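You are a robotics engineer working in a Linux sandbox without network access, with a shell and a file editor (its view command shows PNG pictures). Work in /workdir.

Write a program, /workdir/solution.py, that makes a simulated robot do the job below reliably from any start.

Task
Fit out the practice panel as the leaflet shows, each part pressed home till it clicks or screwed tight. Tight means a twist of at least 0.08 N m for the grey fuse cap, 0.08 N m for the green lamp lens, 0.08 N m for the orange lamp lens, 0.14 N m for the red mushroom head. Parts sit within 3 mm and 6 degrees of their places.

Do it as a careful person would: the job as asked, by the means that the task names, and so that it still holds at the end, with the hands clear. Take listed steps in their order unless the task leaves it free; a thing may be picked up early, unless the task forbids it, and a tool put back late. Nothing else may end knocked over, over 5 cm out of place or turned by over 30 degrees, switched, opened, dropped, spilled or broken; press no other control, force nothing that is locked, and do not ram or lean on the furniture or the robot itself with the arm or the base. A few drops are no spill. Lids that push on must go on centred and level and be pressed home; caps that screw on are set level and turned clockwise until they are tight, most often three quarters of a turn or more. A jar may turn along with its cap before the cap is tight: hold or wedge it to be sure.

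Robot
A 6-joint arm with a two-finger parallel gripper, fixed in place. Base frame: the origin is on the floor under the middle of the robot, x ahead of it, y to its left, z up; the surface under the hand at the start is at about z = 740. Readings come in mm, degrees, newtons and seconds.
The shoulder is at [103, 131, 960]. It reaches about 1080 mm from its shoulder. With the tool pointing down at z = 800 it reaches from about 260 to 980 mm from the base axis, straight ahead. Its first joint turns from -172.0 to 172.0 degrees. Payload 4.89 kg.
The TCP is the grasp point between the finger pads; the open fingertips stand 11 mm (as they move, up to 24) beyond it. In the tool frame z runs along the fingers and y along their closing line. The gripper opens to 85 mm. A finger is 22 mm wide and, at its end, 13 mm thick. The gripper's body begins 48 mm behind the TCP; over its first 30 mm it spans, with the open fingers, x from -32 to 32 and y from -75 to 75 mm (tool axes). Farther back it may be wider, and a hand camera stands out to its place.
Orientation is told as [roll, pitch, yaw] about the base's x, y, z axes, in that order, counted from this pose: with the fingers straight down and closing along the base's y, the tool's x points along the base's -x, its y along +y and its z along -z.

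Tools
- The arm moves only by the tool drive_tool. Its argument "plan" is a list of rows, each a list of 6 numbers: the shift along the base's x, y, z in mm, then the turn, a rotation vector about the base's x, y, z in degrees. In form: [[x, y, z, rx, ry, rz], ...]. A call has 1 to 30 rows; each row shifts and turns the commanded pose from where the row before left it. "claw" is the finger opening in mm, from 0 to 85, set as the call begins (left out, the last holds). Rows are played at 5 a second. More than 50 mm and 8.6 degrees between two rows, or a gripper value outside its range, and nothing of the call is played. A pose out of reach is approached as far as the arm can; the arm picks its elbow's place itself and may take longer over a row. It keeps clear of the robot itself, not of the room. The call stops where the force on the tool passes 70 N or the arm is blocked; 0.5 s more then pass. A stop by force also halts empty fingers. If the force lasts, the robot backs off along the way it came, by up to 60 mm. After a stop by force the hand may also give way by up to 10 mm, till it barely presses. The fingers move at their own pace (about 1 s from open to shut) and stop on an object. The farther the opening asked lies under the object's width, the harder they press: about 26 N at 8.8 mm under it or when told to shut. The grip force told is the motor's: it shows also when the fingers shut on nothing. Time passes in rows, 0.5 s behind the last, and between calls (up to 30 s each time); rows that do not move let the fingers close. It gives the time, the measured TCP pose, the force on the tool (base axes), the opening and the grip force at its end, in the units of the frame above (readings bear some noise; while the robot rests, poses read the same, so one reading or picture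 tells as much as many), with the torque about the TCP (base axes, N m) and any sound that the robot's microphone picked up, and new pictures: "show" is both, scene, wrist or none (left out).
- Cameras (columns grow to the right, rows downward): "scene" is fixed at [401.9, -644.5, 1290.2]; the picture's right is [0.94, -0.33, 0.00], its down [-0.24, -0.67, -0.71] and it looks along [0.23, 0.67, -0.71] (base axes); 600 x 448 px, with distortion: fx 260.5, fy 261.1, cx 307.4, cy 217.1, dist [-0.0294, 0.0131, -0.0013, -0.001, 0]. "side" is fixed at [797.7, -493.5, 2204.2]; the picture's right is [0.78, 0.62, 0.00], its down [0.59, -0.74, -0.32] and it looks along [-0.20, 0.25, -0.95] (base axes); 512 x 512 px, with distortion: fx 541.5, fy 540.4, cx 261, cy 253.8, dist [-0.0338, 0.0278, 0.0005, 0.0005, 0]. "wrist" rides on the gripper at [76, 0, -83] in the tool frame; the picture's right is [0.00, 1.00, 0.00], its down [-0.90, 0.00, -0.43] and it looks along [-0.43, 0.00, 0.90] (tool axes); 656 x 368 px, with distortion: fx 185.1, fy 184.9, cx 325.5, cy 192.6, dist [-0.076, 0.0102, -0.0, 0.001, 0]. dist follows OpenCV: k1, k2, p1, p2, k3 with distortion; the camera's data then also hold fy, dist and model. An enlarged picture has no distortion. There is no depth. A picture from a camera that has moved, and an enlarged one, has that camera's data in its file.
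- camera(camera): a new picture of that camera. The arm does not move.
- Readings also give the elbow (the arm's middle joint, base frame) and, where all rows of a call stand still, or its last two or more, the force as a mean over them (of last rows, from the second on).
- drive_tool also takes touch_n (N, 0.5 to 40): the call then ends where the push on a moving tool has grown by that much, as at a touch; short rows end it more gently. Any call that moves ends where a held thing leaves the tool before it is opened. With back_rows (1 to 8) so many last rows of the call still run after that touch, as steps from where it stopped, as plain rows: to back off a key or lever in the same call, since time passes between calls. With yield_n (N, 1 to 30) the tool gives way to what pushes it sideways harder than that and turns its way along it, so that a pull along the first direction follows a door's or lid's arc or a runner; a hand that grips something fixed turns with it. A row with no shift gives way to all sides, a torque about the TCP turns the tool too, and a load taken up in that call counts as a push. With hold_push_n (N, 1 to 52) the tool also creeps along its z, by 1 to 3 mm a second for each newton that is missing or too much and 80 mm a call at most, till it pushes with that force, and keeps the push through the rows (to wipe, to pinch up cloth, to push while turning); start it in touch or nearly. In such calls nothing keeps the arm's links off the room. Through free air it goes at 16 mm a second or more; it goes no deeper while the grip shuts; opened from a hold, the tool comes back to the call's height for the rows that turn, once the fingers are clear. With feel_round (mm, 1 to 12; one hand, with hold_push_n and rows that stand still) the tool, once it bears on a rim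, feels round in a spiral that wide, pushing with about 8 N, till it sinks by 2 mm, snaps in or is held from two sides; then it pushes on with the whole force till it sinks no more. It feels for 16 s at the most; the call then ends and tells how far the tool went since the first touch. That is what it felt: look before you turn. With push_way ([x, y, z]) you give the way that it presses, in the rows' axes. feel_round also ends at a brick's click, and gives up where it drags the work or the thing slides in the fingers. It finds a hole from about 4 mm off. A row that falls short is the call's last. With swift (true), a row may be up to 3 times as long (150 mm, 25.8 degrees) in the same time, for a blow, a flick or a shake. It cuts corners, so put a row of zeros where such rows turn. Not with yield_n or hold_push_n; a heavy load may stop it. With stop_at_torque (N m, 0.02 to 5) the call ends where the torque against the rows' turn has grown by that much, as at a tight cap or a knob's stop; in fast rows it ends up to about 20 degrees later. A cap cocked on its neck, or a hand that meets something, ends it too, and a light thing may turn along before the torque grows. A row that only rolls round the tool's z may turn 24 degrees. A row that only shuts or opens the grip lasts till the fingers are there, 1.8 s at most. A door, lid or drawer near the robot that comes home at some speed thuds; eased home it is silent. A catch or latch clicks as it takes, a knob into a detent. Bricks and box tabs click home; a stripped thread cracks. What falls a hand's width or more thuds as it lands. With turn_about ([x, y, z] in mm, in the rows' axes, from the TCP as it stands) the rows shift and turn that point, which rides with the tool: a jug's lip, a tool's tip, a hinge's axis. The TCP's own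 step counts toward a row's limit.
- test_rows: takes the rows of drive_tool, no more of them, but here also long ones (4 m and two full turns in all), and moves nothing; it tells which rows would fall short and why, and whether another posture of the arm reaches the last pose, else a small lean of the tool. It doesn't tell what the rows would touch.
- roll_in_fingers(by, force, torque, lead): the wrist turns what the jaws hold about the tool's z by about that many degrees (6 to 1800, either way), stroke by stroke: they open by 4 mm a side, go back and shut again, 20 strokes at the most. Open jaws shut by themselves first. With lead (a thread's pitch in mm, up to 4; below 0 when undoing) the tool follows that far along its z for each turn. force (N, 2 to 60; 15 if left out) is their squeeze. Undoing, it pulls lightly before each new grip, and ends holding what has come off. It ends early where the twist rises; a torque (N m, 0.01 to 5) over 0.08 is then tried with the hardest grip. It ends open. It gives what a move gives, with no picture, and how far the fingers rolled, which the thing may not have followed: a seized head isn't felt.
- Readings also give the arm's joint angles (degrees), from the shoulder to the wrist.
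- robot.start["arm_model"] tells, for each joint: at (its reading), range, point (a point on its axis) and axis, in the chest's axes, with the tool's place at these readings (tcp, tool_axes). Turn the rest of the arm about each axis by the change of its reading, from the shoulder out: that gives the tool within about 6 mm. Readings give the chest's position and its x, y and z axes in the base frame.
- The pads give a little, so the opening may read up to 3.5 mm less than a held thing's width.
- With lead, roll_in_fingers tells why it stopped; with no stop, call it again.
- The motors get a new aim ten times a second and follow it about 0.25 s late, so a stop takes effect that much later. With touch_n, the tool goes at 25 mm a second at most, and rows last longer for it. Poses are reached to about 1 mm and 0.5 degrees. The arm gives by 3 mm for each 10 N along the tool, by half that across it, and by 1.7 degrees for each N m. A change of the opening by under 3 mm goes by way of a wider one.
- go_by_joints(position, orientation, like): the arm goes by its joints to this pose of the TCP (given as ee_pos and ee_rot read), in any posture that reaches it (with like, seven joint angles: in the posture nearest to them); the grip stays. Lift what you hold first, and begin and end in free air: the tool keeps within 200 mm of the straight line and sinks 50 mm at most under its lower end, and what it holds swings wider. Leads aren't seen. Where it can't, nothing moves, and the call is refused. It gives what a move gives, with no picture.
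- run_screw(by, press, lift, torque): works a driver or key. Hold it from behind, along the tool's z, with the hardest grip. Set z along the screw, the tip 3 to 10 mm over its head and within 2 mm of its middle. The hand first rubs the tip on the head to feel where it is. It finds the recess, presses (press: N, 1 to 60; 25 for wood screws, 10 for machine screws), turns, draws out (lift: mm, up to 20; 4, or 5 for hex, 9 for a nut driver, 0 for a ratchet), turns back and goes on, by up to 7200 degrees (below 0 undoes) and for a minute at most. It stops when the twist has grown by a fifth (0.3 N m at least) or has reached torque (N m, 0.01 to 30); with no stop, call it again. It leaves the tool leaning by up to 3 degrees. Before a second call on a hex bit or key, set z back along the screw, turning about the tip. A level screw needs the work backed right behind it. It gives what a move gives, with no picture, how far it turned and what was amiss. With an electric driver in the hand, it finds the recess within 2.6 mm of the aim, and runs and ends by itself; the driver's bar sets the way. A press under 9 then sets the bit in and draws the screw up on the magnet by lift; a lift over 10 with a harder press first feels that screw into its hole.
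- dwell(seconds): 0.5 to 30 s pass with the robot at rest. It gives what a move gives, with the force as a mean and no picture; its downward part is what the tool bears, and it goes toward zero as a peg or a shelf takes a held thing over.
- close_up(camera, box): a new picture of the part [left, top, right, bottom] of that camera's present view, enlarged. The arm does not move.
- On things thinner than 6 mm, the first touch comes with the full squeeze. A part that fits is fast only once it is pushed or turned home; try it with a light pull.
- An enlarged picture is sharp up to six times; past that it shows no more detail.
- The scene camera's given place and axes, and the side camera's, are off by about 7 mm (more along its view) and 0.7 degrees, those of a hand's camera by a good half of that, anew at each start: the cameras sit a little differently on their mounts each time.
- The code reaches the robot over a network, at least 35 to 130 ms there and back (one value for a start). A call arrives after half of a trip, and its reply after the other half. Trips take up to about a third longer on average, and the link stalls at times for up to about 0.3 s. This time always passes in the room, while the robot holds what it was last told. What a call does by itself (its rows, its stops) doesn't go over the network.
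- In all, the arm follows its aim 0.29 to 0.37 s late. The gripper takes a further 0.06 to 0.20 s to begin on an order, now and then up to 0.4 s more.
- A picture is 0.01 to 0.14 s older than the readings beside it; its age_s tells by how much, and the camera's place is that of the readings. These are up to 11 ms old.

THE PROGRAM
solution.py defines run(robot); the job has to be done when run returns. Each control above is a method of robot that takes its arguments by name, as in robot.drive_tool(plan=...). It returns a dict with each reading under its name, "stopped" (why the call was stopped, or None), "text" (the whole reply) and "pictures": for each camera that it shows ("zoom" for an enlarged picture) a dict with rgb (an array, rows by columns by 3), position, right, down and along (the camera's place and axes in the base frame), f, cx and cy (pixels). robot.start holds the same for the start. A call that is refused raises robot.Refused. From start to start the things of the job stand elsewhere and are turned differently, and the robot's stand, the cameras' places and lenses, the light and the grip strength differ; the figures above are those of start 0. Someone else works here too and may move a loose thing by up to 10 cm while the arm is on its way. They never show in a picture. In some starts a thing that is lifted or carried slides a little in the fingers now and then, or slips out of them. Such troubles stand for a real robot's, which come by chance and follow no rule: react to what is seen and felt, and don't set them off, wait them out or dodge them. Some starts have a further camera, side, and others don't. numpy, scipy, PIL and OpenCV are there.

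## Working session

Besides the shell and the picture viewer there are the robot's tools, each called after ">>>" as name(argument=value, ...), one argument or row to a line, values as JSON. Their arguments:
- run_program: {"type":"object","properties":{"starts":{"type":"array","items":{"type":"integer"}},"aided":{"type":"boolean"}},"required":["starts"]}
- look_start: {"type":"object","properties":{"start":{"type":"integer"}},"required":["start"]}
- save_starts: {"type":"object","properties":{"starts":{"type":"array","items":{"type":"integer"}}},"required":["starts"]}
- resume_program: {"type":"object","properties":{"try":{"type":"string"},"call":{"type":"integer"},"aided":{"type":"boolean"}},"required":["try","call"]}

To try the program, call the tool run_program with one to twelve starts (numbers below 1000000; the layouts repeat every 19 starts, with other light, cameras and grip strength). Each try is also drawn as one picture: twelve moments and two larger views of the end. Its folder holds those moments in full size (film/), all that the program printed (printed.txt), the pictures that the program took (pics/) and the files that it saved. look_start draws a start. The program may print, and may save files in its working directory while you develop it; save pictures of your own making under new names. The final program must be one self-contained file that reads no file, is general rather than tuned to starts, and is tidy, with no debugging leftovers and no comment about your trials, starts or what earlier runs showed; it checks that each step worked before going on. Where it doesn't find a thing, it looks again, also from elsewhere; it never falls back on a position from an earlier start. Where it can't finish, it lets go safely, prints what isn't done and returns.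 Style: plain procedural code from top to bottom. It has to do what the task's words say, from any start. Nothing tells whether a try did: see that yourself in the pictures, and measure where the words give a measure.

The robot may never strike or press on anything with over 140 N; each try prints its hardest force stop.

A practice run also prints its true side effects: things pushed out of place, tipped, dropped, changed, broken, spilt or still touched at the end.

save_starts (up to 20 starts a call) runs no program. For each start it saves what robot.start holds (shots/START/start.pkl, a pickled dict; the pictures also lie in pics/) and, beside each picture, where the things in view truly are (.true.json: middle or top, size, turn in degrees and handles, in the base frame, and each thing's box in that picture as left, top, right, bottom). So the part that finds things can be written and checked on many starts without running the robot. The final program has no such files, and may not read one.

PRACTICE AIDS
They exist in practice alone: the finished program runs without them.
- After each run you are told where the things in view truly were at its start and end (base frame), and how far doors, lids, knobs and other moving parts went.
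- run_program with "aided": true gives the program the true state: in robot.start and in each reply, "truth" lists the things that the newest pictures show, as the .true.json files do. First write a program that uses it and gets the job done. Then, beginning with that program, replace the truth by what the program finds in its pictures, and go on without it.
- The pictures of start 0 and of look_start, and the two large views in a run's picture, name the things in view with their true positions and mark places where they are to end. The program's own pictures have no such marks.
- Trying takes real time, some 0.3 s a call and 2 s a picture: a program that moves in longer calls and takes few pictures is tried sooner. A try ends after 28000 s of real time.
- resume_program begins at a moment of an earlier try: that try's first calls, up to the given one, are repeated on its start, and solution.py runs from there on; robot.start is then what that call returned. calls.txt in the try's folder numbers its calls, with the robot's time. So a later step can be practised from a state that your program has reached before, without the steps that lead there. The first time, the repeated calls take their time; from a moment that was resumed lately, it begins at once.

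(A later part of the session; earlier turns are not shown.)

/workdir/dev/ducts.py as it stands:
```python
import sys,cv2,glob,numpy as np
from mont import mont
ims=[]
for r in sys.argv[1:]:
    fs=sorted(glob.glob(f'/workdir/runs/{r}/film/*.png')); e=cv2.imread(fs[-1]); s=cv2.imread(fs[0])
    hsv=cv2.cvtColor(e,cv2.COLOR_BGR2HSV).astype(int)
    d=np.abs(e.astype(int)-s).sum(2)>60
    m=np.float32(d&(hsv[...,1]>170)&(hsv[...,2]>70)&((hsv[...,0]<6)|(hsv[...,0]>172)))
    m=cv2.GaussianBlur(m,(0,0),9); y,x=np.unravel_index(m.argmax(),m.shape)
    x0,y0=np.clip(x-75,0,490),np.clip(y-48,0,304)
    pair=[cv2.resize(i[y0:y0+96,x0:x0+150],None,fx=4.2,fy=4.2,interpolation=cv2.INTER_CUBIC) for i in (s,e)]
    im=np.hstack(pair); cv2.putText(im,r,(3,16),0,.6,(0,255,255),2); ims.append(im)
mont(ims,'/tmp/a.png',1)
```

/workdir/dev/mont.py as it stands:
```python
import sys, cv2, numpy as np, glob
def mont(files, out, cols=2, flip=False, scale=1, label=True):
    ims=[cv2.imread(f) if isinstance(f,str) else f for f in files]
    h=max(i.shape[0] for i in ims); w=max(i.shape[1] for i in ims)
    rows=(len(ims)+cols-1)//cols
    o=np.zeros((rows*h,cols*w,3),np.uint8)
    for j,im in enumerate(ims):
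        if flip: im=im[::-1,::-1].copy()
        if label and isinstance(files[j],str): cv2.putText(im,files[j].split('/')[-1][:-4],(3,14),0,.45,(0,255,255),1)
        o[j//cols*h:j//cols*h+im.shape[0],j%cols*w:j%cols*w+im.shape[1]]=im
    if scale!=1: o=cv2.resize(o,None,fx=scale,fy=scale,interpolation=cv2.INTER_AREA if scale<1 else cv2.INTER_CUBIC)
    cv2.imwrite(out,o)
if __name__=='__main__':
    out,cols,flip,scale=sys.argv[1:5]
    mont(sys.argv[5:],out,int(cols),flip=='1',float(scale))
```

```bash
cd /workdir; cmp solution.py dev/final_c.py && echo same; cd dev; python3 ducts.py 036_start61 036_start62 036_start64 036_start65; ls -d /workdir/*/036* 2>/dev/null; ls /workdir
```

```text
same
/workdir/runs/036_start61
/workdir/runs/036_start62
/workdir/runs/036_start63
/workdir/runs/036_start64
/workdir/runs/036_start65
/workdir/runs/036_start66
dev
keep
pics
runs
shots
solution.py
src
src_final_a
src_final_b
src_v19
src_v23
src_v26
start0
```

View /tmp/a.png

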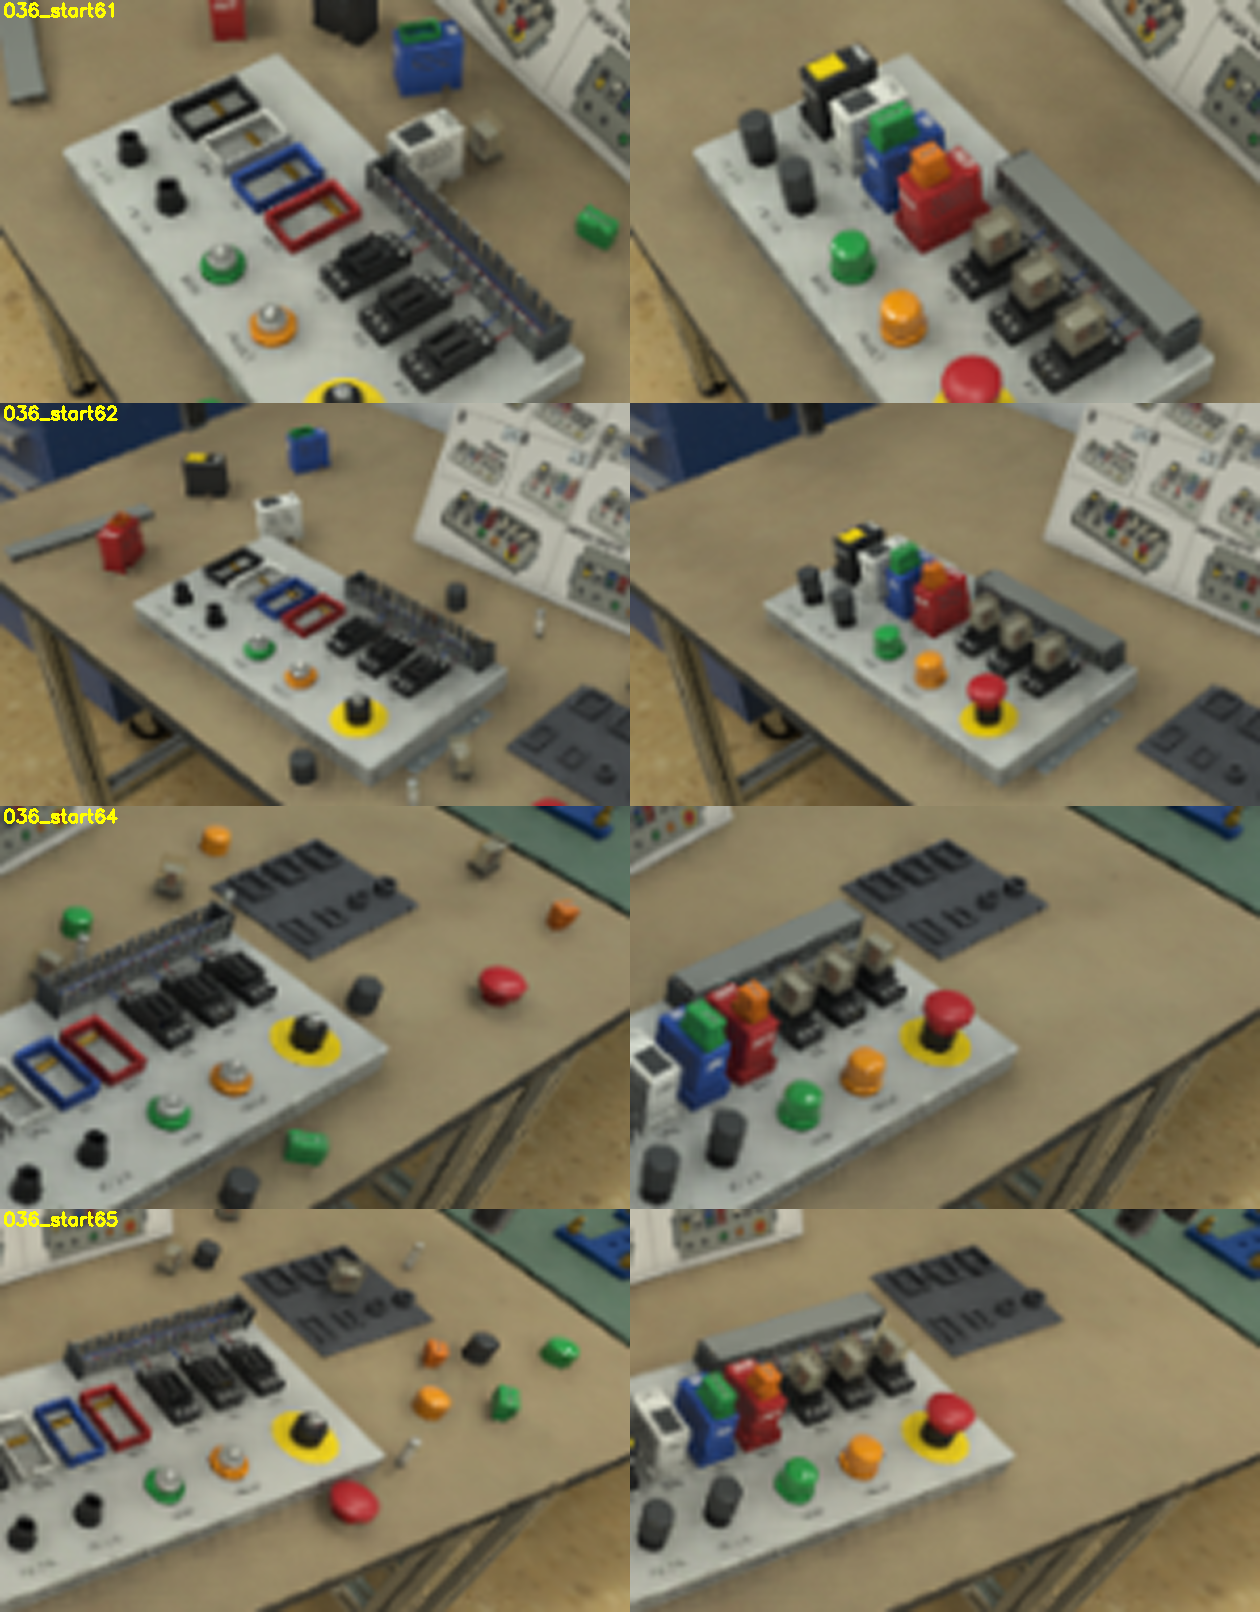

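```bash
cd /workdir/dev; python3 ducts.py 036_start63 036_start66; cat ../runs/036_start61/printed.txt; echo ----; cat ../runs/036_start66/printed.txt; echo ----; cat ../runs/036_start63/printed.txt; echo; tail -n 30 ../runs/036_start61/calls.txt | cut -c1-250; ls ../runs/036_start61
```

```text
relay: it isn't where it was seen
duct cover: it isn't home
All parts are fitted.
----
relay: it lies otherwise than it seemed to
All parts are fitted.
----
All parts are fitted.

472 1300.4 s close_up
473 1304.0 s drive_tool
474 1305.3 s drive_tool
475 1306.7 s drive_tool
476 1308.1 s drive_tool
477 1312.1 s drive_tool
478 1312.2 s close_up
479 1321.6 s roll_in_fingers
480 1324.6 s drive_tool
481 1332.8 s roll_in_fingers
482 1335.8 s drive_tool
483 1343.7 s roll_in_fingers
484 1346.7 s drive_tool
485 1354.9 s roll_in_fingers
486 1357.9 s drive_tool
487 1365.8 s roll_in_fingers
488 1368.8 s drive_tool
489 1377.0 s roll_in_fingers
490 1380.0 s drive_tool
491 1387.9 s roll_in_fingers
492 1390.9 s drive_tool
493 1399.1 s roll_in_fingers
494 1402.1 s drive_tool
495 1410.1 s roll_in_fingers
496 1413.1 s drive_tool
497 1421.0 s roll_in_fingers
498 1424.0 s drive_tool
499 1437.4 s roll_in_fingers
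500 1439.0 s drive_tool
501 1441.6 s drive_tool
calls.txt
film
film.png
pics
printed.txt
solution.py
```

View /tmp/a.png

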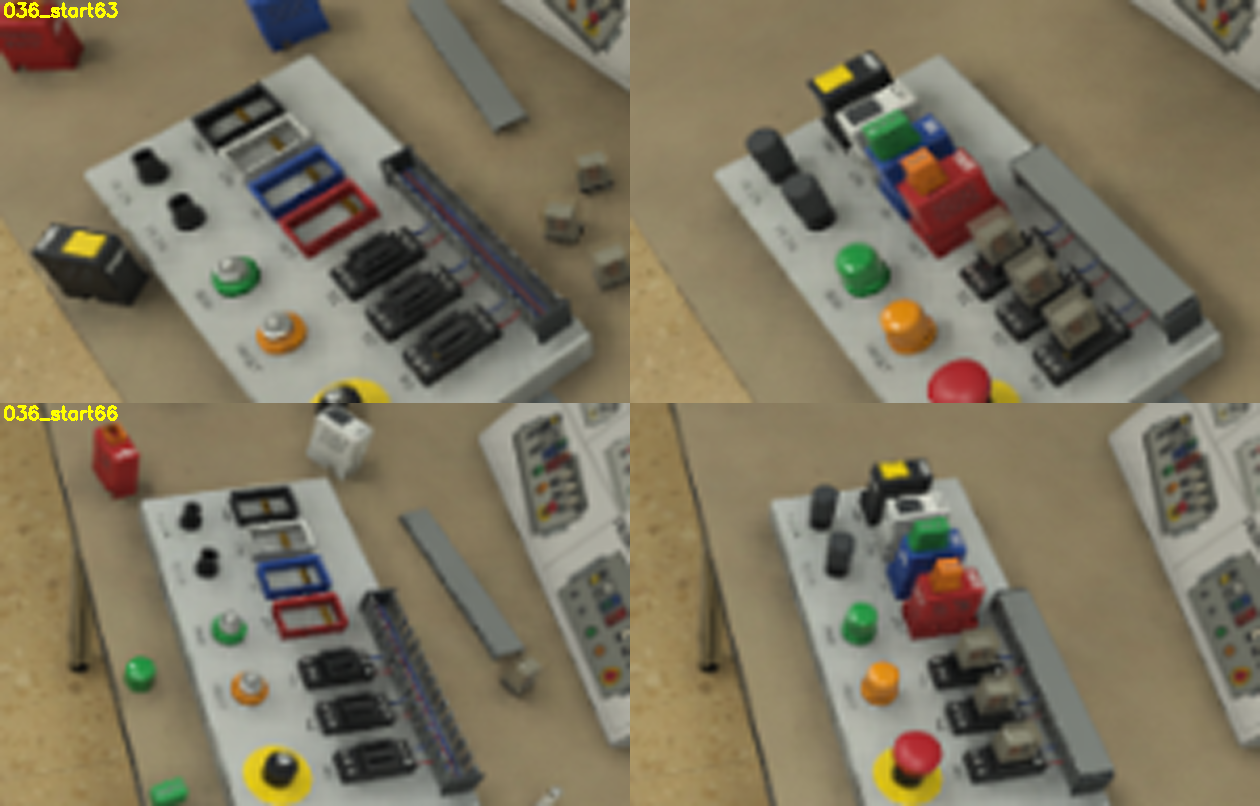

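>>> run_program(
  starts=[67,68,69,70,71,72],
)

```text
start 67: the program ran to its end; ended at 1228 s after 425 calls; force stops 0; side effects: none; picture: runs/037_start67/film.png
truly, at the start (base frame, mm): white fuse middle [786.0, -72.0, 759.0], turned 91.0 degrees; white fuse middle [487.0, -117.0, 759.0], turned -97.0 degrees; black power module middle [734.0, 325.0, 769.0], turned -98.0 degrees; white processor module middle [759.0, 112.0, 769.0], turned -149.0 degrees; blue input module middle [488.0, 516.0, 772.0], turned 30.0 degrees; red output module middle [697.0, 412.0, 772.0], turned 50.0 degrees; green terminal block middle [806.0, -155.0, 752.0], turned -21.0 degrees; orange terminal block middle [761.0, -263.0, 752.0], turned -1.0 degrees; clear relay middle [499.0, -160.0, 760.0], turned 155.0 degrees; clear relay middle [554.0, -371.0, 760.0], turned 18.0 degrees; clear relay middle [774.0, 25.0, 760.0], turned -55.0 degrees; grey fuse cap middle [696.0, -4.0, 754.0], turned -16.0 degrees; grey fuse cap middle [426.0, -162.0, 754.0], turned 10.0 degrees; green lamp lens middle [891.0, -239.0, 751.0], turned 47.0 degrees; orange lamp lens middle [648.0, -331.0, 751.0], turned 87.0 degrees; red mushroom head middle [440.0, -107.0, 754.0], turned 78.0 degrees
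truly, at the end (base frame, mm): black power module middle [578.0, 295.0, 799.0], turned -90.0 degrees; white processor module middle [578.0, 245.0, 799.0], turned -90.0 degrees; blue input module middle [578.0, 195.0, 802.0], turned -90.0 degrees; red output module middle [578.0, 145.0, 802.0], turned -90.0 degrees; green terminal block middle [570.0, 195.0, 838.0], turned 90.0 degrees; orange terminal block middle [570.0, 145.0, 838.0], turned 89.0 degrees; clear relay middle [583.0, 30.0, 806.0], turned 90.0 degrees; clear relay middle [583.0, -20.0, 806.0], turned -90.0 degrees; clear relay middle [583.0, 80.0, 806.0], turned -90.0 degrees; grey fuse cap middle [498.0, 290.0, 799.0], turned 86.0 degrees; grey fuse cap middle [498.0, 225.0, 799.0], turned 169.0 degrees; green lamp lens middle [498.0, 145.0, 790.0], turned 131.0 degrees; orange lamp lens middle [498.0, 75.0, 790.0], turned -118.0 degrees; red mushroom head middle [498.0, -15.0, 804.0], turned -141.0 degrees; grey duct lid middle [646.0, 45.0, 796.0], turned 90.0 degrees; dark parts rack middle [655.0, -215.0, 750.0], turned -90.0 degrees
All parts are fitted.

start 68: the program ran to its end; ended at 1384 s after 488 calls; force stops 0; side effects: none; picture: runs/037_start68/film.png
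truly, at the start (base frame, mm): white fuse middle [614.0, -439.0, 759.0], turned 86.0 degrees; white fuse middle [770.0, -429.0, 759.0], turned 152.0 degrees; black power module middle [626.0, 307.0, 769.0], turned 11.0 degrees; white processor module middle [897.0, 302.0, 769.0], turned 6.0 degrees; blue input module middle [670.0, 520.0, 772.0], turned 180.0 degrees; red output module middle [581.0, 146.0, 772.0], turned -168.0 degrees; green terminal block middle [638.0, -269.0, 752.0], turned -78.0 degrees; orange terminal block middle [897.0, -343.0, 748.0], turned 141.0 degrees; clear relay middle [1008.0, -309.0, 760.0], turned 93.0 degrees; clear relay middle [783.0, -214.0, 760.0], turned 98.0 degrees; clear relay middle [741.0, -327.0, 766.0], turned 67.0 degrees; grey fuse cap middle [579.0, -178.0, 754.0], turned -65.0 degrees; grey fuse cap middle [917.0, -251.0, 754.0], turned 72.0 degrees; green lamp lens middle [837.0, -154.0, 751.0], turned -62.0 degrees; orange lamp lens middle [684.0, -328.0, 751.0], turned 168.0 degrees; red mushroom head middle [864.0, -473.0, 754.0], turned 41.0 degrees
truly, at the end (base frame, mm): white fuse middle [648.0, 191.0, 789.0], turned 131.0 degrees; white fuse middle [648.0, 125.0, 789.0], turned -164.0 degrees; black power module middle [728.0, 195.0, 799.0], turned -90.0 degrees; white processor module middle [728.0, 145.0, 799.0], turned -90.0 degrees; blue input module middle [728.0, 95.0, 802.0], turned -90.0 degrees; red output module middle [728.0, 45.0, 802.0], turned -90.0 degrees; green terminal block middle [720.0, 95.0, 838.0], turned -90.0 degrees; orange terminal block middle [720.0, 45.0, 838.0], turned 90.0 degrees; clear relay middle [733.0, -120.0, 806.0], turned 90.0 degrees; clear relay middle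 [733.0, -20.0, 806.0], turned 90.0 degrees; clear relay middle [733.0, -70.0, 806.0], turned 90.0 degrees; grey fuse cap middle [648.0, 190.0, 799.0], turned 30.0 degrees; grey fuse cap middle [648.0, 125.0, 799.0], turned 99.0 degrees; green lamp lens middle [648.0, 45.0, 790.0], turned 9.0 degrees; orange lamp lens middle [648.0, -25.0, 790.0], turned -74.0 degrees; red mushroom head middle [648.0, -115.0, 804.0], turned 101.0 degrees
All parts are fitted.

start 69: the program ran to its end; ended at 1724 s after 590 calls; force stops 0; side effects: cp power on the floor; picture: runs/037_start69/film.png
truly, at the start (base frame, mm): white fuse middle [655.0, 126.0, 759.0], turned 108.0 degrees; white fuse middle [493.0, -107.0, 759.0], turned 110.0 degrees; black power module middle [402.0, 518.0, 769.0], turned -9.0 degrees; white processor module middle [394.0, 622.0, 769.0], turned 169.0 degrees; blue input module middle [534.0, 586.0, 772.0], turned -175.0 degrees; red output module middle [367.0, 251.0, 772.0], turned 165.0 degrees; green terminal block middle [673.0, 206.0, 752.0], turned 33.0 degrees; orange terminal block middle [719.0, -162.0, 752.0], turned -69.0 degrees; clear relay middle [695.0, -7.0, 760.0], turned 46.0 degrees; clear relay middle [691.0, -309.0, 760.0], turned -110.0 degrees; clear relay middle [665.0, 53.0, 760.0], turned 112.0 degrees; grey fuse cap middle [396.0, -182.0, 754.0], turned 92.0 degrees; grey fuse cap middle [772.0, -185.0, 754.0], turned 81.0 degrees; green lamp lens middle [484.0, -219.0, 751.0], turned 56.0 degrees; orange lamp lens middle [363.0, 47.0, 751.0], turned -157.0 degrees; red mushroom head middle [441.0, -95.0, 754.0], turned 158.0 degrees
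truly, at the end (base frame, mm): white fuse middle [448.0, 340.0, 789.0], turned 138.0 degrees; white fuse middle [448.0, 275.0, 789.0], turned 155.0 degrees; black power module middle [-503.0, 113.0, 29.0], turned -78.0 degrees; white processor module middle [528.0, 295.0, 799.0], turned -90.0 degrees; blue input module middle [528.0, 245.0, 802.0], turned -90.0 degrees; red output module middle [528.0, 195.0, 802.0], turned -90.0 degrees; green terminal block middle [520.0, 245.0, 838.0], turned 90.0 degrees; orange terminal block middle [520.0, 195.0, 838.0], turned 90.0 degrees; clear relay middle [533.0, 80.0, 806.0], turned -90.0 degrees; clear relay middle [533.0, 30.0, 806.0], turned -90.0 degrees; clear relay middle [533.0, 130.0, 806.0], turned 90.0 degrees; grey fuse cap middle [448.0, 340.0, 799.0], turned -109.0 degrees; grey fuse cap middle [448.0, 275.0, 799.0], turned -143.0 degrees; green lamp lens middle [448.0, 195.0, 790.0], turned 156.0 degrees; orange lamp lens middle [448.0, 125.0, 790.0], turned -62.0 degrees; red mushroom head middle [448.0, 35.0, 804.0], turned -103.0 degrees
power module: it slipped out of the fingers
power module: it is nowhere to be seen
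Not done: power module

start 70: the program ran to its end; ended at 1469 s after 490 calls; force stops 0; side effects: none; picture: runs/037_start70/film.png
truly, at the start (base frame, mm): white fuse middle [482.0, -595.0, 759.0], turned -137.0 degrees; white fuse middle [751.0, -251.0, 759.0], turned -120.0 degrees; black power module middle [500.0, 311.0, 769.0], turned 57.0 degrees; white processor module middle [800.0, -178.0, 769.0], turned 2.0 degrees; blue input module middle [770.0, 230.0, 772.0], turned -175.0 degrees; red output module middle [716.0, 143.0, 772.0], turned 165.0 degrees; green terminal block middle [568.0, -568.0, 752.0], turned 165.0 degrees; orange terminal block middle [824.0, -431.0, 752.0], turned 105.0 degrees; clear relay middle [730.0, -191.0, 760.0], turned 156.0 degrees; clear relay middle [743.0, -140.0, 760.0], turned 140.0 degrees; clear relay middle [701.0, -530.0, 766.0], turned -25.0 degrees; grey fuse cap middle [749.0, -353.0, 754.0], turned 59.0 degrees; grey fuse cap middle [551.0, -432.0, 754.0], turned 111.0 degrees; green lamp lens middle [819.0, -337.0, 751.0], turned -66.0 degrees; orange lamp lens middle [599.0, -518.0, 751.0], turned 12.0 degrees; red mushroom head middle [489.0, -391.0, 754.0], turned -64.0 degrees
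truly, at the end (base frame, mm): white fuse middle [548.0, -26.0, 789.0], turned -92.0 degrees; white fuse middle [548.0, 40.0, 789.0], turned -120.0 degrees; black power module middle [628.0, 45.0, 799.0], turned -90.0 degrees; white processor module middle [628.0, -5.0, 799.0], turned -90.0 degrees; blue input module middle [628.0, -55.0, 802.0], turned -90.0 degrees; red output module middle [628.0, -105.0, 802.0], turned -90.0 degrees; green terminal block middle [620.0, -55.0, 838.0], turned 90.0 degrees; orange terminal block middle [620.0, -105.0, 838.0], turned 89.0 degrees; clear relay middle [633.0, -269.0, 807.0], turned 90.0 degrees; clear relay middle [633.0, -220.0, 806.0], turned -90.0 degrees; clear relay middle [633.0, -170.0, 806.0], turned -90.0 degrees; grey fuse cap middle [548.0, 40.0, 799.0], turned -163.0 degrees; grey fuse cap middle [548.0, -25.0, 799.0], turned -122.0 degrees; green lamp lens middle [548.0, -105.0, 790.0], turned 20.0 degrees; orange lamp lens middle [548.0, -175.0, 790.0], turned 95.0 degrees; red mushroom head middle [548.0, -265.0, 804.0], turned 39.0 degrees
processor module: it slipped out of the fingers
processor module: it isn't where it was seen
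All parts are fitted.

start 71: the program ran to its end; ended at 1246 s after 429 calls; force stops 0; side effects: none; picture: runs/037_start71/film.png
truly, at the start (base frame, mm): white fuse middle [497.0, -152.0, 759.0], turned 128.0 degrees; white fuse middle [553.0, -194.0, 759.0], turned 110.0 degrees; black power module middle [485.0, 373.0, 769.0], turned -170.0 degrees; white processor module middle [569.0, 507.0, 769.0], turned -101.0 degrees; blue input module middle [797.0, 310.0, 772.0], turned -31.0 degrees; red output module middle [553.0, 584.0, 772.0], turned 36.0 degrees; green terminal block middle [538.0, -333.0, 752.0], turned 42.0 degrees; orange terminal block middle [596.0, -238.0, 752.0], turned -81.0 degrees; clear relay middle [880.0, -294.0, 760.0], turned -111.0 degrees; clear relay middle [820.0, -48.0, 760.0], turned 80.0 degrees; clear relay middle [804.0, -176.0, 760.0], turned -146.0 degrees; grey fuse cap middle [739.0, -45.0, 754.0], turned -19.0 degrees; grey fuse cap middle [805.0, -416.0, 754.0], turned 32.0 degrees; green lamp lens middle [479.0, 82.0, 751.0], turned -89.0 degrees; orange lamp lens middle [466.0, -108.0, 751.0], turned 56.0 degrees; red mushroom head middle [586.0, -418.0, 754.0], turned -178.0 degrees
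truly, at the end (base frame, mm): black power module middle [628.0, 245.0, 799.0], turned -90.0 degrees; white processor module middle [628.0, 195.0, 799.0], turned -90.0 degrees; blue input module middle [628.0, 145.0, 802.0], turned -90.0 degrees; red output module middle [628.0, 95.0, 802.0], turned -90.0 degrees; green terminal block middle [620.0, 145.0, 838.0], turned 90.0 degrees; orange terminal block middle [620.0, 95.0, 838.0], turned -90.0 degrees; clear relay middle [633.0, -70.0, 806.0], turned -90.0 degrees; clear relay middle [633.0, 30.0, 806.0], turned 90.0 degrees; clear relay middle [633.0, -20.0, 806.0], turned 90.0 degrees; grey fuse cap middle [548.0, 240.0, 799.0], turned 82.0 degrees; grey fuse cap middle [548.0, 175.0, 799.0], turned 164.0 degrees; green lamp lens middle [548.0, 95.0, 790.0], turned -31.0 degrees; orange lamp lens middle [548.0, 25.0, 790.0], turned 163.0 degrees; red mushroom head middle [548.0, -65.0, 804.0], turned -72.0 degrees; grey duct lid middle [696.0, -5.0, 796.0], turned 90.0 degrees
All parts are fitted.

start 72: the program ran to its end; ended at 1261 s after 450 calls; force stops 0; side effects: none; picture: runs/037_start72/film.png
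truly, at the start (base frame, mm): white fuse middle [706.0, -222.0, 765.0], turned -45.0 degrees; white fuse middle [468.0, 1.0, 759.0], turned 112.0 degrees; black power module middle [691.0, 387.0, 769.0], turned -49.0 degrees; white processor module middle [779.0, 360.0, 769.0], turned 171.0 degrees; blue input module middle [714.0, 320.0, 772.0], turned -104.0 degrees; red output module middle [566.0, 373.0, 772.0], turned 141.0 degrees; green terminal block middle [697.0, -334.0, 758.0], turned 129.0 degrees; orange terminal block middle [554.0, -241.0, 752.0], turned -70.0 degrees; clear relay middle [813.0, -345.0, 760.0], turned 23.0 degrees; clear relay middle [822.0, -116.0, 760.0], turned -104.0 degrees; clear relay middle [768.0, -127.0, 760.0], turned -159.0 degrees; grey fuse cap middle [461.0, -158.0, 754.0], turned -30.0 degrees; grey fuse cap middle [758.0, -81.0, 754.0], turned 93.0 degrees; green lamp lens middle [664.0, -402.0, 751.0], turned 75.0 degrees; orange lamp lens middle [474.0, -366.0, 751.0], turned -167.0 degrees; red mushroom head middle [537.0, -323.0, 754.0], turned -148.0 degrees
truly, at the end (base frame, mm): white fuse middle [548.0, 175.0, 789.0], turned -13.0 degrees; white fuse middle [548.0, 240.0, 789.0], turned 142.0 degrees; black power module middle [628.0, 245.0, 799.0], turned -90.0 degrees; white processor module middle [628.0, 195.0, 799.0], turned -90.0 degrees; blue input module middle [628.0, 145.0, 802.0], turned -90.0 degrees; red output module middle [628.0, 95.0, 802.0], turned -90.0 degrees; green terminal block middle [620.0, 145.0, 838.0], turned 90.0 degrees; orange terminal block middle [620.0, 95.0, 838.0], turned -89.0 degrees; clear relay middle [634.0, -70.0, 806.0], turned -90.0 degrees; clear relay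 middle [633.0, -20.0, 806.0], turned -90.0 degrees; clear relay middle [633.0, 30.0, 806.0], turned -90.0 degrees; grey fuse cap middle [548.0, 175.0, 799.0], turned 100.0 degrees; grey fuse cap middle [548.0, 240.0, 799.0], turned -153.0 degrees; green lamp lens middle [548.0, 95.0, 790.0], turned -177.0 degrees; orange lamp lens middle [548.0, 25.0, 790.0], turned -36.0 degrees; red mushroom head middle [548.0, -65.0, 804.0], turned -39.0 degrees
All parts are fitted.
```

```bash
cd /workdir/runs/037_start69; head -n 70 calls.txt | cut -c1-200; ls pics | head -n 60; ls film
```

```text
1 2.3 s drive_tool
2 2.4 s close_up
3 7.3 s drive_tool
4 7.4 s close_up
5 11.1 s drive_tool
6 11.2 s close_up
7 15.9 s drive_tool
8 16.1 s close_up
9 19.1 s drive_tool
10 19.2 s close_up
11 23.2 s drive_tool
12 23.3 s close_up
13 26.7 s drive_tool
14 26.8 s close_up
15 29.7 s drive_tool
16 29.9 s close_up
17 46.1 s drive_tool
18 46.3 s close_up
19 52.7 s drive_tool
20 52.8 s close_up
21 55.8 s drive_tool
22 55.9 s close_up
23 58.9 s drive_tool
24 59.0 s close_up
25 62.0 s drive_tool
26 62.1 s close_up
27 65.0 s drive_tool
28 65.1 s close_up
29 67.6 s drive_tool
30 67.7 s close_up
31 73.7 s drive_tool
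32 73.9 s close_up
33 80.2 s drive_tool
34 80.4 s close_up
35 83.0 s drive_tool
36 83.2 s close_up
37 85.8 s drive_tool
38 85.9 s close_up
39 88.6 s drive_tool
40 88.7 s close_up
41 91.4 s drive_tool
42 91.5 s close_up
43 93.8 s drive_tool
44 94.0 s close_up
45 96.7 s drive_tool
46 96.8 s close_up
47 99.2 s drive_tool
48 99.4 s close_up
49 102.0 s drive_tool
50 102.2 s close_up
51 104.7 s drive_tool
52 104.8 s close_up
53 111.5 s drive_tool
54 111.7 s close_up
55 147.8 s drive_tool
56 148.0 s close_up
57 150.1 s drive_tool
58 153.6 s drive_tool
59 155.0 s drive_tool
60 156.3 s drive_tool
61 157.7 s drive_tool
62 159.2 s drive_tool
63 161.6 s drive_tool
64 163.6 s drive_tool
65 163.8 s close_up
66 166.3 s drive_tool
67 166.4 s close_up
68 169.0 s drive_tool
69 169.1 s close_up
70 180.3 s drive_tool
000_scene.json
000_scene.png
000_side.json
000_side.png
000_wrist.json
000_wrist.png
002_zoom.json
002_zoom.png
005_zoom.json
005_zoom.png
007_zoom.json
007_zoom.png
010_zoom.json
010_zoom.png
012_zoom.json
012_zoom.png
015_zoom.json
015_zoom.png
017_zoom.json
017_zoom.png
020_zoom.json
020_zoom.png
023_zoom.json
023_zoom.png
026_zoom.json
026_zoom.png
028_zoom.json
028_zoom.png
031_zoom.json
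031_zoom.png
033_zoom.json
033_zoom.png
036_zoom.json
036_zoom.png
038_zoom.json
038_zoom.png
041_zoom.json
041_zoom.png
044_zoom.json
044_zoom.png
046_zoom.json
046_zoom.png
049_zoom.json
049_zoom.png
051_zoom.json
051_zoom.png
054_zoom.json
054_zoom.png
056_zoom.json
056_zoom.png
059_zoom.json
059_zoom.png
061_zoom.json
061_zoom.png
064_zoom.json
064_zoom.png
066_zoom.json
066_zoom.png
069_zoom.json
069_zoom.png
00_0s.png
01_53s.png
02_91s.png
03_148s.png
04_221s.png
05_379s.png
06_566s.png
07_789s.png
08_1094s.png
09_1285s.png
10_1512s.png
11_1724s.png
```

View /workdir/runs/037_start69/film.png

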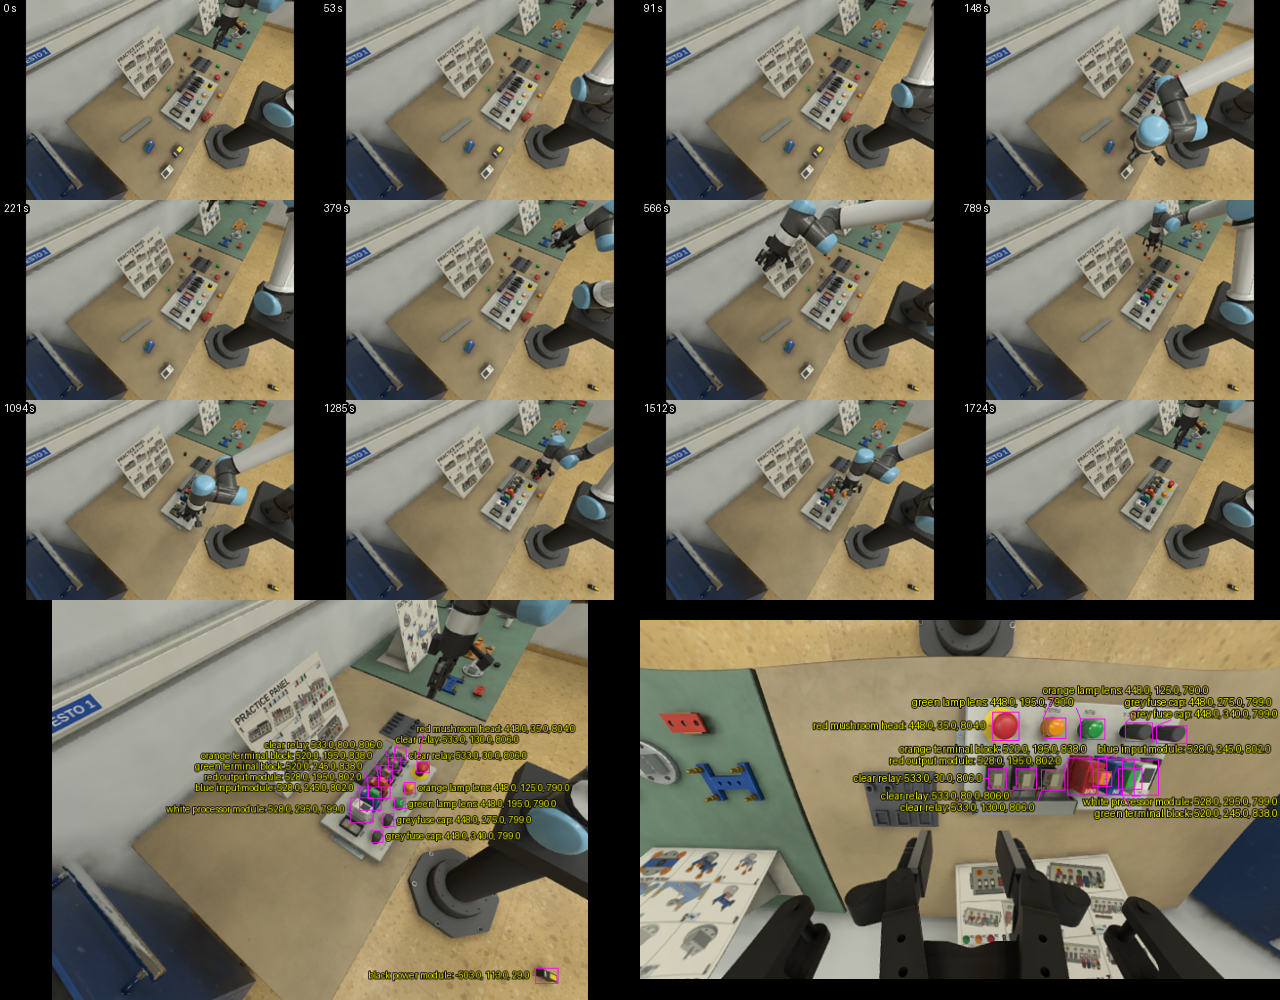

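```bash
cd /workdir; sed -n 55,80p runs/037_start69/calls.txt; ls runs/037_start69/pics | grep png | sed -n 28,42p; grep -n "^def " src/*.py | cut -c1-150
```

```text
55 147.8 s drive_tool
56 148.0 s close_up
57 150.1 s drive_tool
58 153.6 s drive_tool
59 155.0 s drive_tool
60 156.3 s drive_tool
61 157.7 s drive_tool
62 159.2 s drive_tool
63 161.6 s drive_tool
64 163.6 s drive_tool
65 163.8 s close_up
66 166.3 s drive_tool
67 166.4 s close_up
68 169.0 s drive_tool
69 169.1 s close_up
70 180.3 s drive_tool
71 180.4 s close_up
72 182.5 s drive_tool
73 182.7 s close_up
74 185.3 s drive_tool
75 185.4 s close_up
76 187.5 s drive_tool
77 187.6 s close_up
78 190.1 s drive_tool
79 190.2 s close_up
80 196.2 s drive_tool
064_zoom.png
066_zoom.png
069_zoom.png
072_zoom.png
082_zoom.png
085_zoom.png
087_zoom.png
090_zoom.png
092_zoom.png
094_zoom.png
096_zoom.png
099_zoom.png
101_zoom.png
103_zoom.png
106_zoom.png
src/1_geometry.py:25:def shift(x=0.0, y=0.0, z=0.0):
src/1_geometry.py:31:def turn(axis, degrees):
src/1_geometry.py:39:def frame(position, x_axis, z_axis):
src/1_geometry.py:48:def nudge(change):
src/1_geometry.py:54:def moved(pose, change):
src/1_geometry.py:61:def difference(start, end):
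src/1_geometry.py:66:def inverse(pose):
src/1_geometry.py:70:def apply(pose, points):
src/1_geometry.py:74:def length(vector):
src/1_geometry.py:78:def unit(vectors):
src/1_geometry.py:82:def angle_between(a, b):
src/2_models.py:5:def block(colour, x, y, size_x, size_y, bottom, top, bevel=0.0):
src/2_models.py:12:def walls(colour, x, y, size_x, size_y, bottom, top, wall):
src/2_models.py:20:def lathe(colour, x, y, *profile):
src/2_models.py:28:def module_shape(colour, top):
src/2_models.py:32:def terminal_shape(colour, size, screws):
src/2_models.py:39:def relay_shape():
src/2_models.py:47:def fuse_shape():
src/2_models.py:52:def cap_shape(colour, bore, *profile):
src/2_models.py:56:def lens_shape(colour):
src/2_models.py:60:def mushroom_shape():
src/2_models.py:65:def panel_shape():
src/2_models.py:92:def tray_shape():
src/2_models.py:100:def leaflet_shape():
src/2_models.py:125:def sample_edges(corners, hull, spacing):
src/2_models.py:139:def sample_faces(corners, hull, spacing):
src/2_models.py:151:def build_model(shape):
src/3_vision.py:26:def pixel(view, points):
src/3_vision.py:31:def in_picture(view, pixels, margin=4):
src/3_vision.py:36:def point_at(view, pixels, z):
src/3_vision.py:43:def tones(rgb):
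src/3_vision.py:47:def tints(rgb):
src/3_vision.py:53:def hues(rgb, bench):
src/3_vision.py:64:def feature_maps(rgb, bench):
src/3_vision.py:80:def coarse(view, grain):
src/3_vision.py:91:def hidden(model, points, eye):
src/3_vision.py:107:def hidden_by(things, points, view):
src/3_vision.py:116:def visible_edges(model, eye):
src/3_vision.py:126:def aspect(model, eye):
src/3_vision.py:143:def agreement(kind, pose, view, offsets):
src/3_vision.py:160:def search(kind, poses, views, span, step, rise=0):
src/3_vision.py:171:def trace(kind, pose, view, reach, screens=()):
src/3_vision.py:197:def misses(traced, pose, camera):
src/3_vision.py:203:def refine(kind, pose, views, freedom, reaches, screens=()):
src/3_vision.py:217:def fit_quality(kind, pose, views, screens=()):
src/3_vision.py:227:def looks_alike(first, second):
src/3_vision.py:232:def covered(view, things, colour=None, rim=0.0):
src/3_vision.py:244:def colour_map(view, colour):
src/3_vision.py:248:def patches(view, colour, least, explained=False):
src/4_arm.py:8:def wrist_axes(world, position, pointing):
src/4_arm.py:17:def roll_of(world, pose):
src/4_arm.py:23:def rolled_pose(world, position, pointing, roll):
src/4_arm.py:27:def links(world, pose):
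src/4_arm.py:41:def reachable(world, pose):
src/4_arm.py:45:def fingertip(width):
src/4_arm.py:50:def hand_boxes(opening, gap=0.0):
src/4_arm.py:61:def placed_things(world, without=None):
src/4_arm.py:65:def obstacles(world, without=None):
src/4_arm.py:71:def height_over_bench(world, pose, boxes):
src/4_arm.py:78:def clearance(world, pose, boxes, points):
src/4_arm.py:91:def can_back_off(world, pose, ways, boxes, points):
src/4_arm.py:97:def free_air(world, pose, boxes, points):
src/4_arm.py:102:def call(world, control, **arguments):
src/4_arm.py:113:def hand_pose(world):
src/4_arm.py:120:def drive(world, rows, **options):
src/4_arm.py:132:def follow(world, poses, **options):
src/4_arm.py:141:def glide(world, goal, step=40.0, **options):
src/4_arm.py:149:def settle(world, goal):
src/4_arm.py:157:def stretch(world, start, end):
src/4_arm.py:173:def raised(world, pose, z, inward):
src/4_arm.py:183:def laden_boxes(kind, grip, width):
src/4_arm.py:190:def moving_boxes(world):
src/4_arm.py:195:def stand_off(world, pose, way, boxes, points):
src/4_arm.py:209:def plan_route(world, goal):
src/4_arm.py:234:def travel(world, goal, **options):
src/5_looking.py:8:def photograph(world, points, width):
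src/5_looking.py:25:def close_look(world, kind, pose):
src/5_looking.py:29:def side_of(heading, slant):
src/5_looking.py:34:def heading_of(vector):
src/5_looking.py:38:def viewpoint(world, point, side, distance, facing=None):
src/5_looking.py:52:def look(world, point, side, distance, width, facing=None):
src/5_looking.py:65:def add_thing(world, kind, pose):
src/5_looking.py:70:def tint_round(panel, view):
src/5_looking.py:76:def panel_by_disc(world, view):
src/5_looking.py:86:def find_panel(world, height):
src/5_looking.py:104:def panel_in_view(panel, view):
src/5_looking.py:115:def calibration_views(world):
src/5_looking.py:127:def calibrate(world, views):
src/5_looking.py:148:def survey_views(world, slant):
src/6_finding.py:6:def resting(kind, side):
src/6_finding.py:14:def headings(kind, side, step):
src/6_finding.py:23:def middle_of(thing):
src/6_finding.py:27:def depth_in_area(world, places):
src/6_finding.py:32:def ground_under(world, point):
src/6_finding.py:42:def spots_for(world, kind, views, known, grounds):
src/6_finding.py:61:def showing(views, point, margin, most):
src/6_finding.py:69:def shows_colour(views, point, colour, reach):
src/6_finding.py:79:def rating(kind, pose, views, known):
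src/6_finding.py:89:def sunk_into(kind, pose, known):
src/6_finding.py:103:def refuted(world, kind, pose):
src/6_finding.py:110:def views_of(kind, spot, views, known):
src/6_finding.py:116:def lying_near(kind, side, spot, views, grain):
src/6_finding.py:124:def match_at(world, kind, spot, views, known):
src/6_finding.py:143:def every_way_up(kind):
src/6_finding.py:151:def match_leaning(world, kind, spot, views, known):
src/6_finding.py:169:def unexplained(world, view, colour):
src/6_finding.py:179:def odd_spots(world, kind, views):
src/6_finding.py:201:def find_parts(world, views, wanted, grounds=("tray",)):
src/6_finding.py:226:def find_leaflet(world, views):
src/6_finding.py:235:def look_round(world, point, distance, width, turned=0):
src/6_finding.py:242:def loose_parts(world):
src/6_finding.py:247:def take_stock(world, views):
src/6_finding.py:258:def look_closely(world, thing, spot):
src/6_finding.py:271:def seek(world, thing, views):
src/6_finding.py:279:def search_for(world, thing):
src/6_finding.py:295:def measure(world, thing, views, freedom):
src/7_gripping.py:9:def spins(kind):
src/7_gripping.py:16:def over_ground(world, tool, boxes):
src/7_gripping.py:22:def failures_at(world, tool):
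src/7_gripping.py:28:def room_to_grip(world, tool, width, points):
src/7_gripping.py:40:def best_seat(world, kind, seat, tool, width, points):
src/7_gripping.py:49:def upright(pose):
src/7_gripping.py:53:def plan_direct(world, thing, seat):
src/7_gripping.py:68:def free_spots(world, thing):
src/7_gripping.py:82:def plan_set_down(world, thing, rest, grip, width):
src/7_gripping.py:103:def slanted_tools(world, base, width, poses, bites):
src/7_gripping.py:112:def shift_grasps(world, thing, pose, side, skew=0, endwise=False, bites=FIRM_BITES):
src/7_gripping.py:138:def plan_shift(world, thing, bites):
src/7_gripping.py:154:def squared(thing):
src/7_gripping.py:166:def lose_track(world, thing, quality, why):
src/7_gripping.py:173:def pick_up(world, thing, grasp):
src/7_gripping.py:202:def centred(kind, grip, planned):
src/7_gripping.py:209:def best_fit(kind, guesses, view, freedom, screens):
src/7_gripping.py:218:def check_grip(world):
src/7_gripping.py:240:def withdraw(world):
src/7_gripping.py:245:def release(world, pose, opening):
src/7_gripping.py:253:def set_down(world, rest):
src/8_fitting.py:3:def push_in(world, seat):
src/8_fitting.py:20:def press_home(world, thing):
src/8_fitting.py:37:def stroke_range(world, tool, width, points):
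src/8_fitting.py:49:def screw_tight(world, seat, rolls):
src/8_fitting.py:71:def sits_right(world, thing, seat):
src/8_fitting.py:80:def find_at_seat(world, thing):
src/8_fitting.py:92:def fit_held_part(world, seat):
src/9_run.py:3:def locate_panel(world):
src/9_run.py:17:def locate_leaflet(world):
src/9_run.py:29:def locate_parts(world):
src/9_run.py:36:def bring_to_hand(world, thing):
src/9_run.py:50:def nearest_part(world, kind, seat):
src/9_run.py:59:def try_to_fit(world, thing, seat):
src/9_run.py:71:def get_clear(world):
src/9_run.py:91:def do_step(world, kind, seat):
src/9_run.py:107:def run(robot):
```

```bash
cd /workdir/dev; python3 ducts.py 037_start68 037_start70 037_start72 037_start67; cp /tmp/a.png /tmp/b.png; python3 ducts.py 037_start71 037_start69
```

```text
(no output)
```

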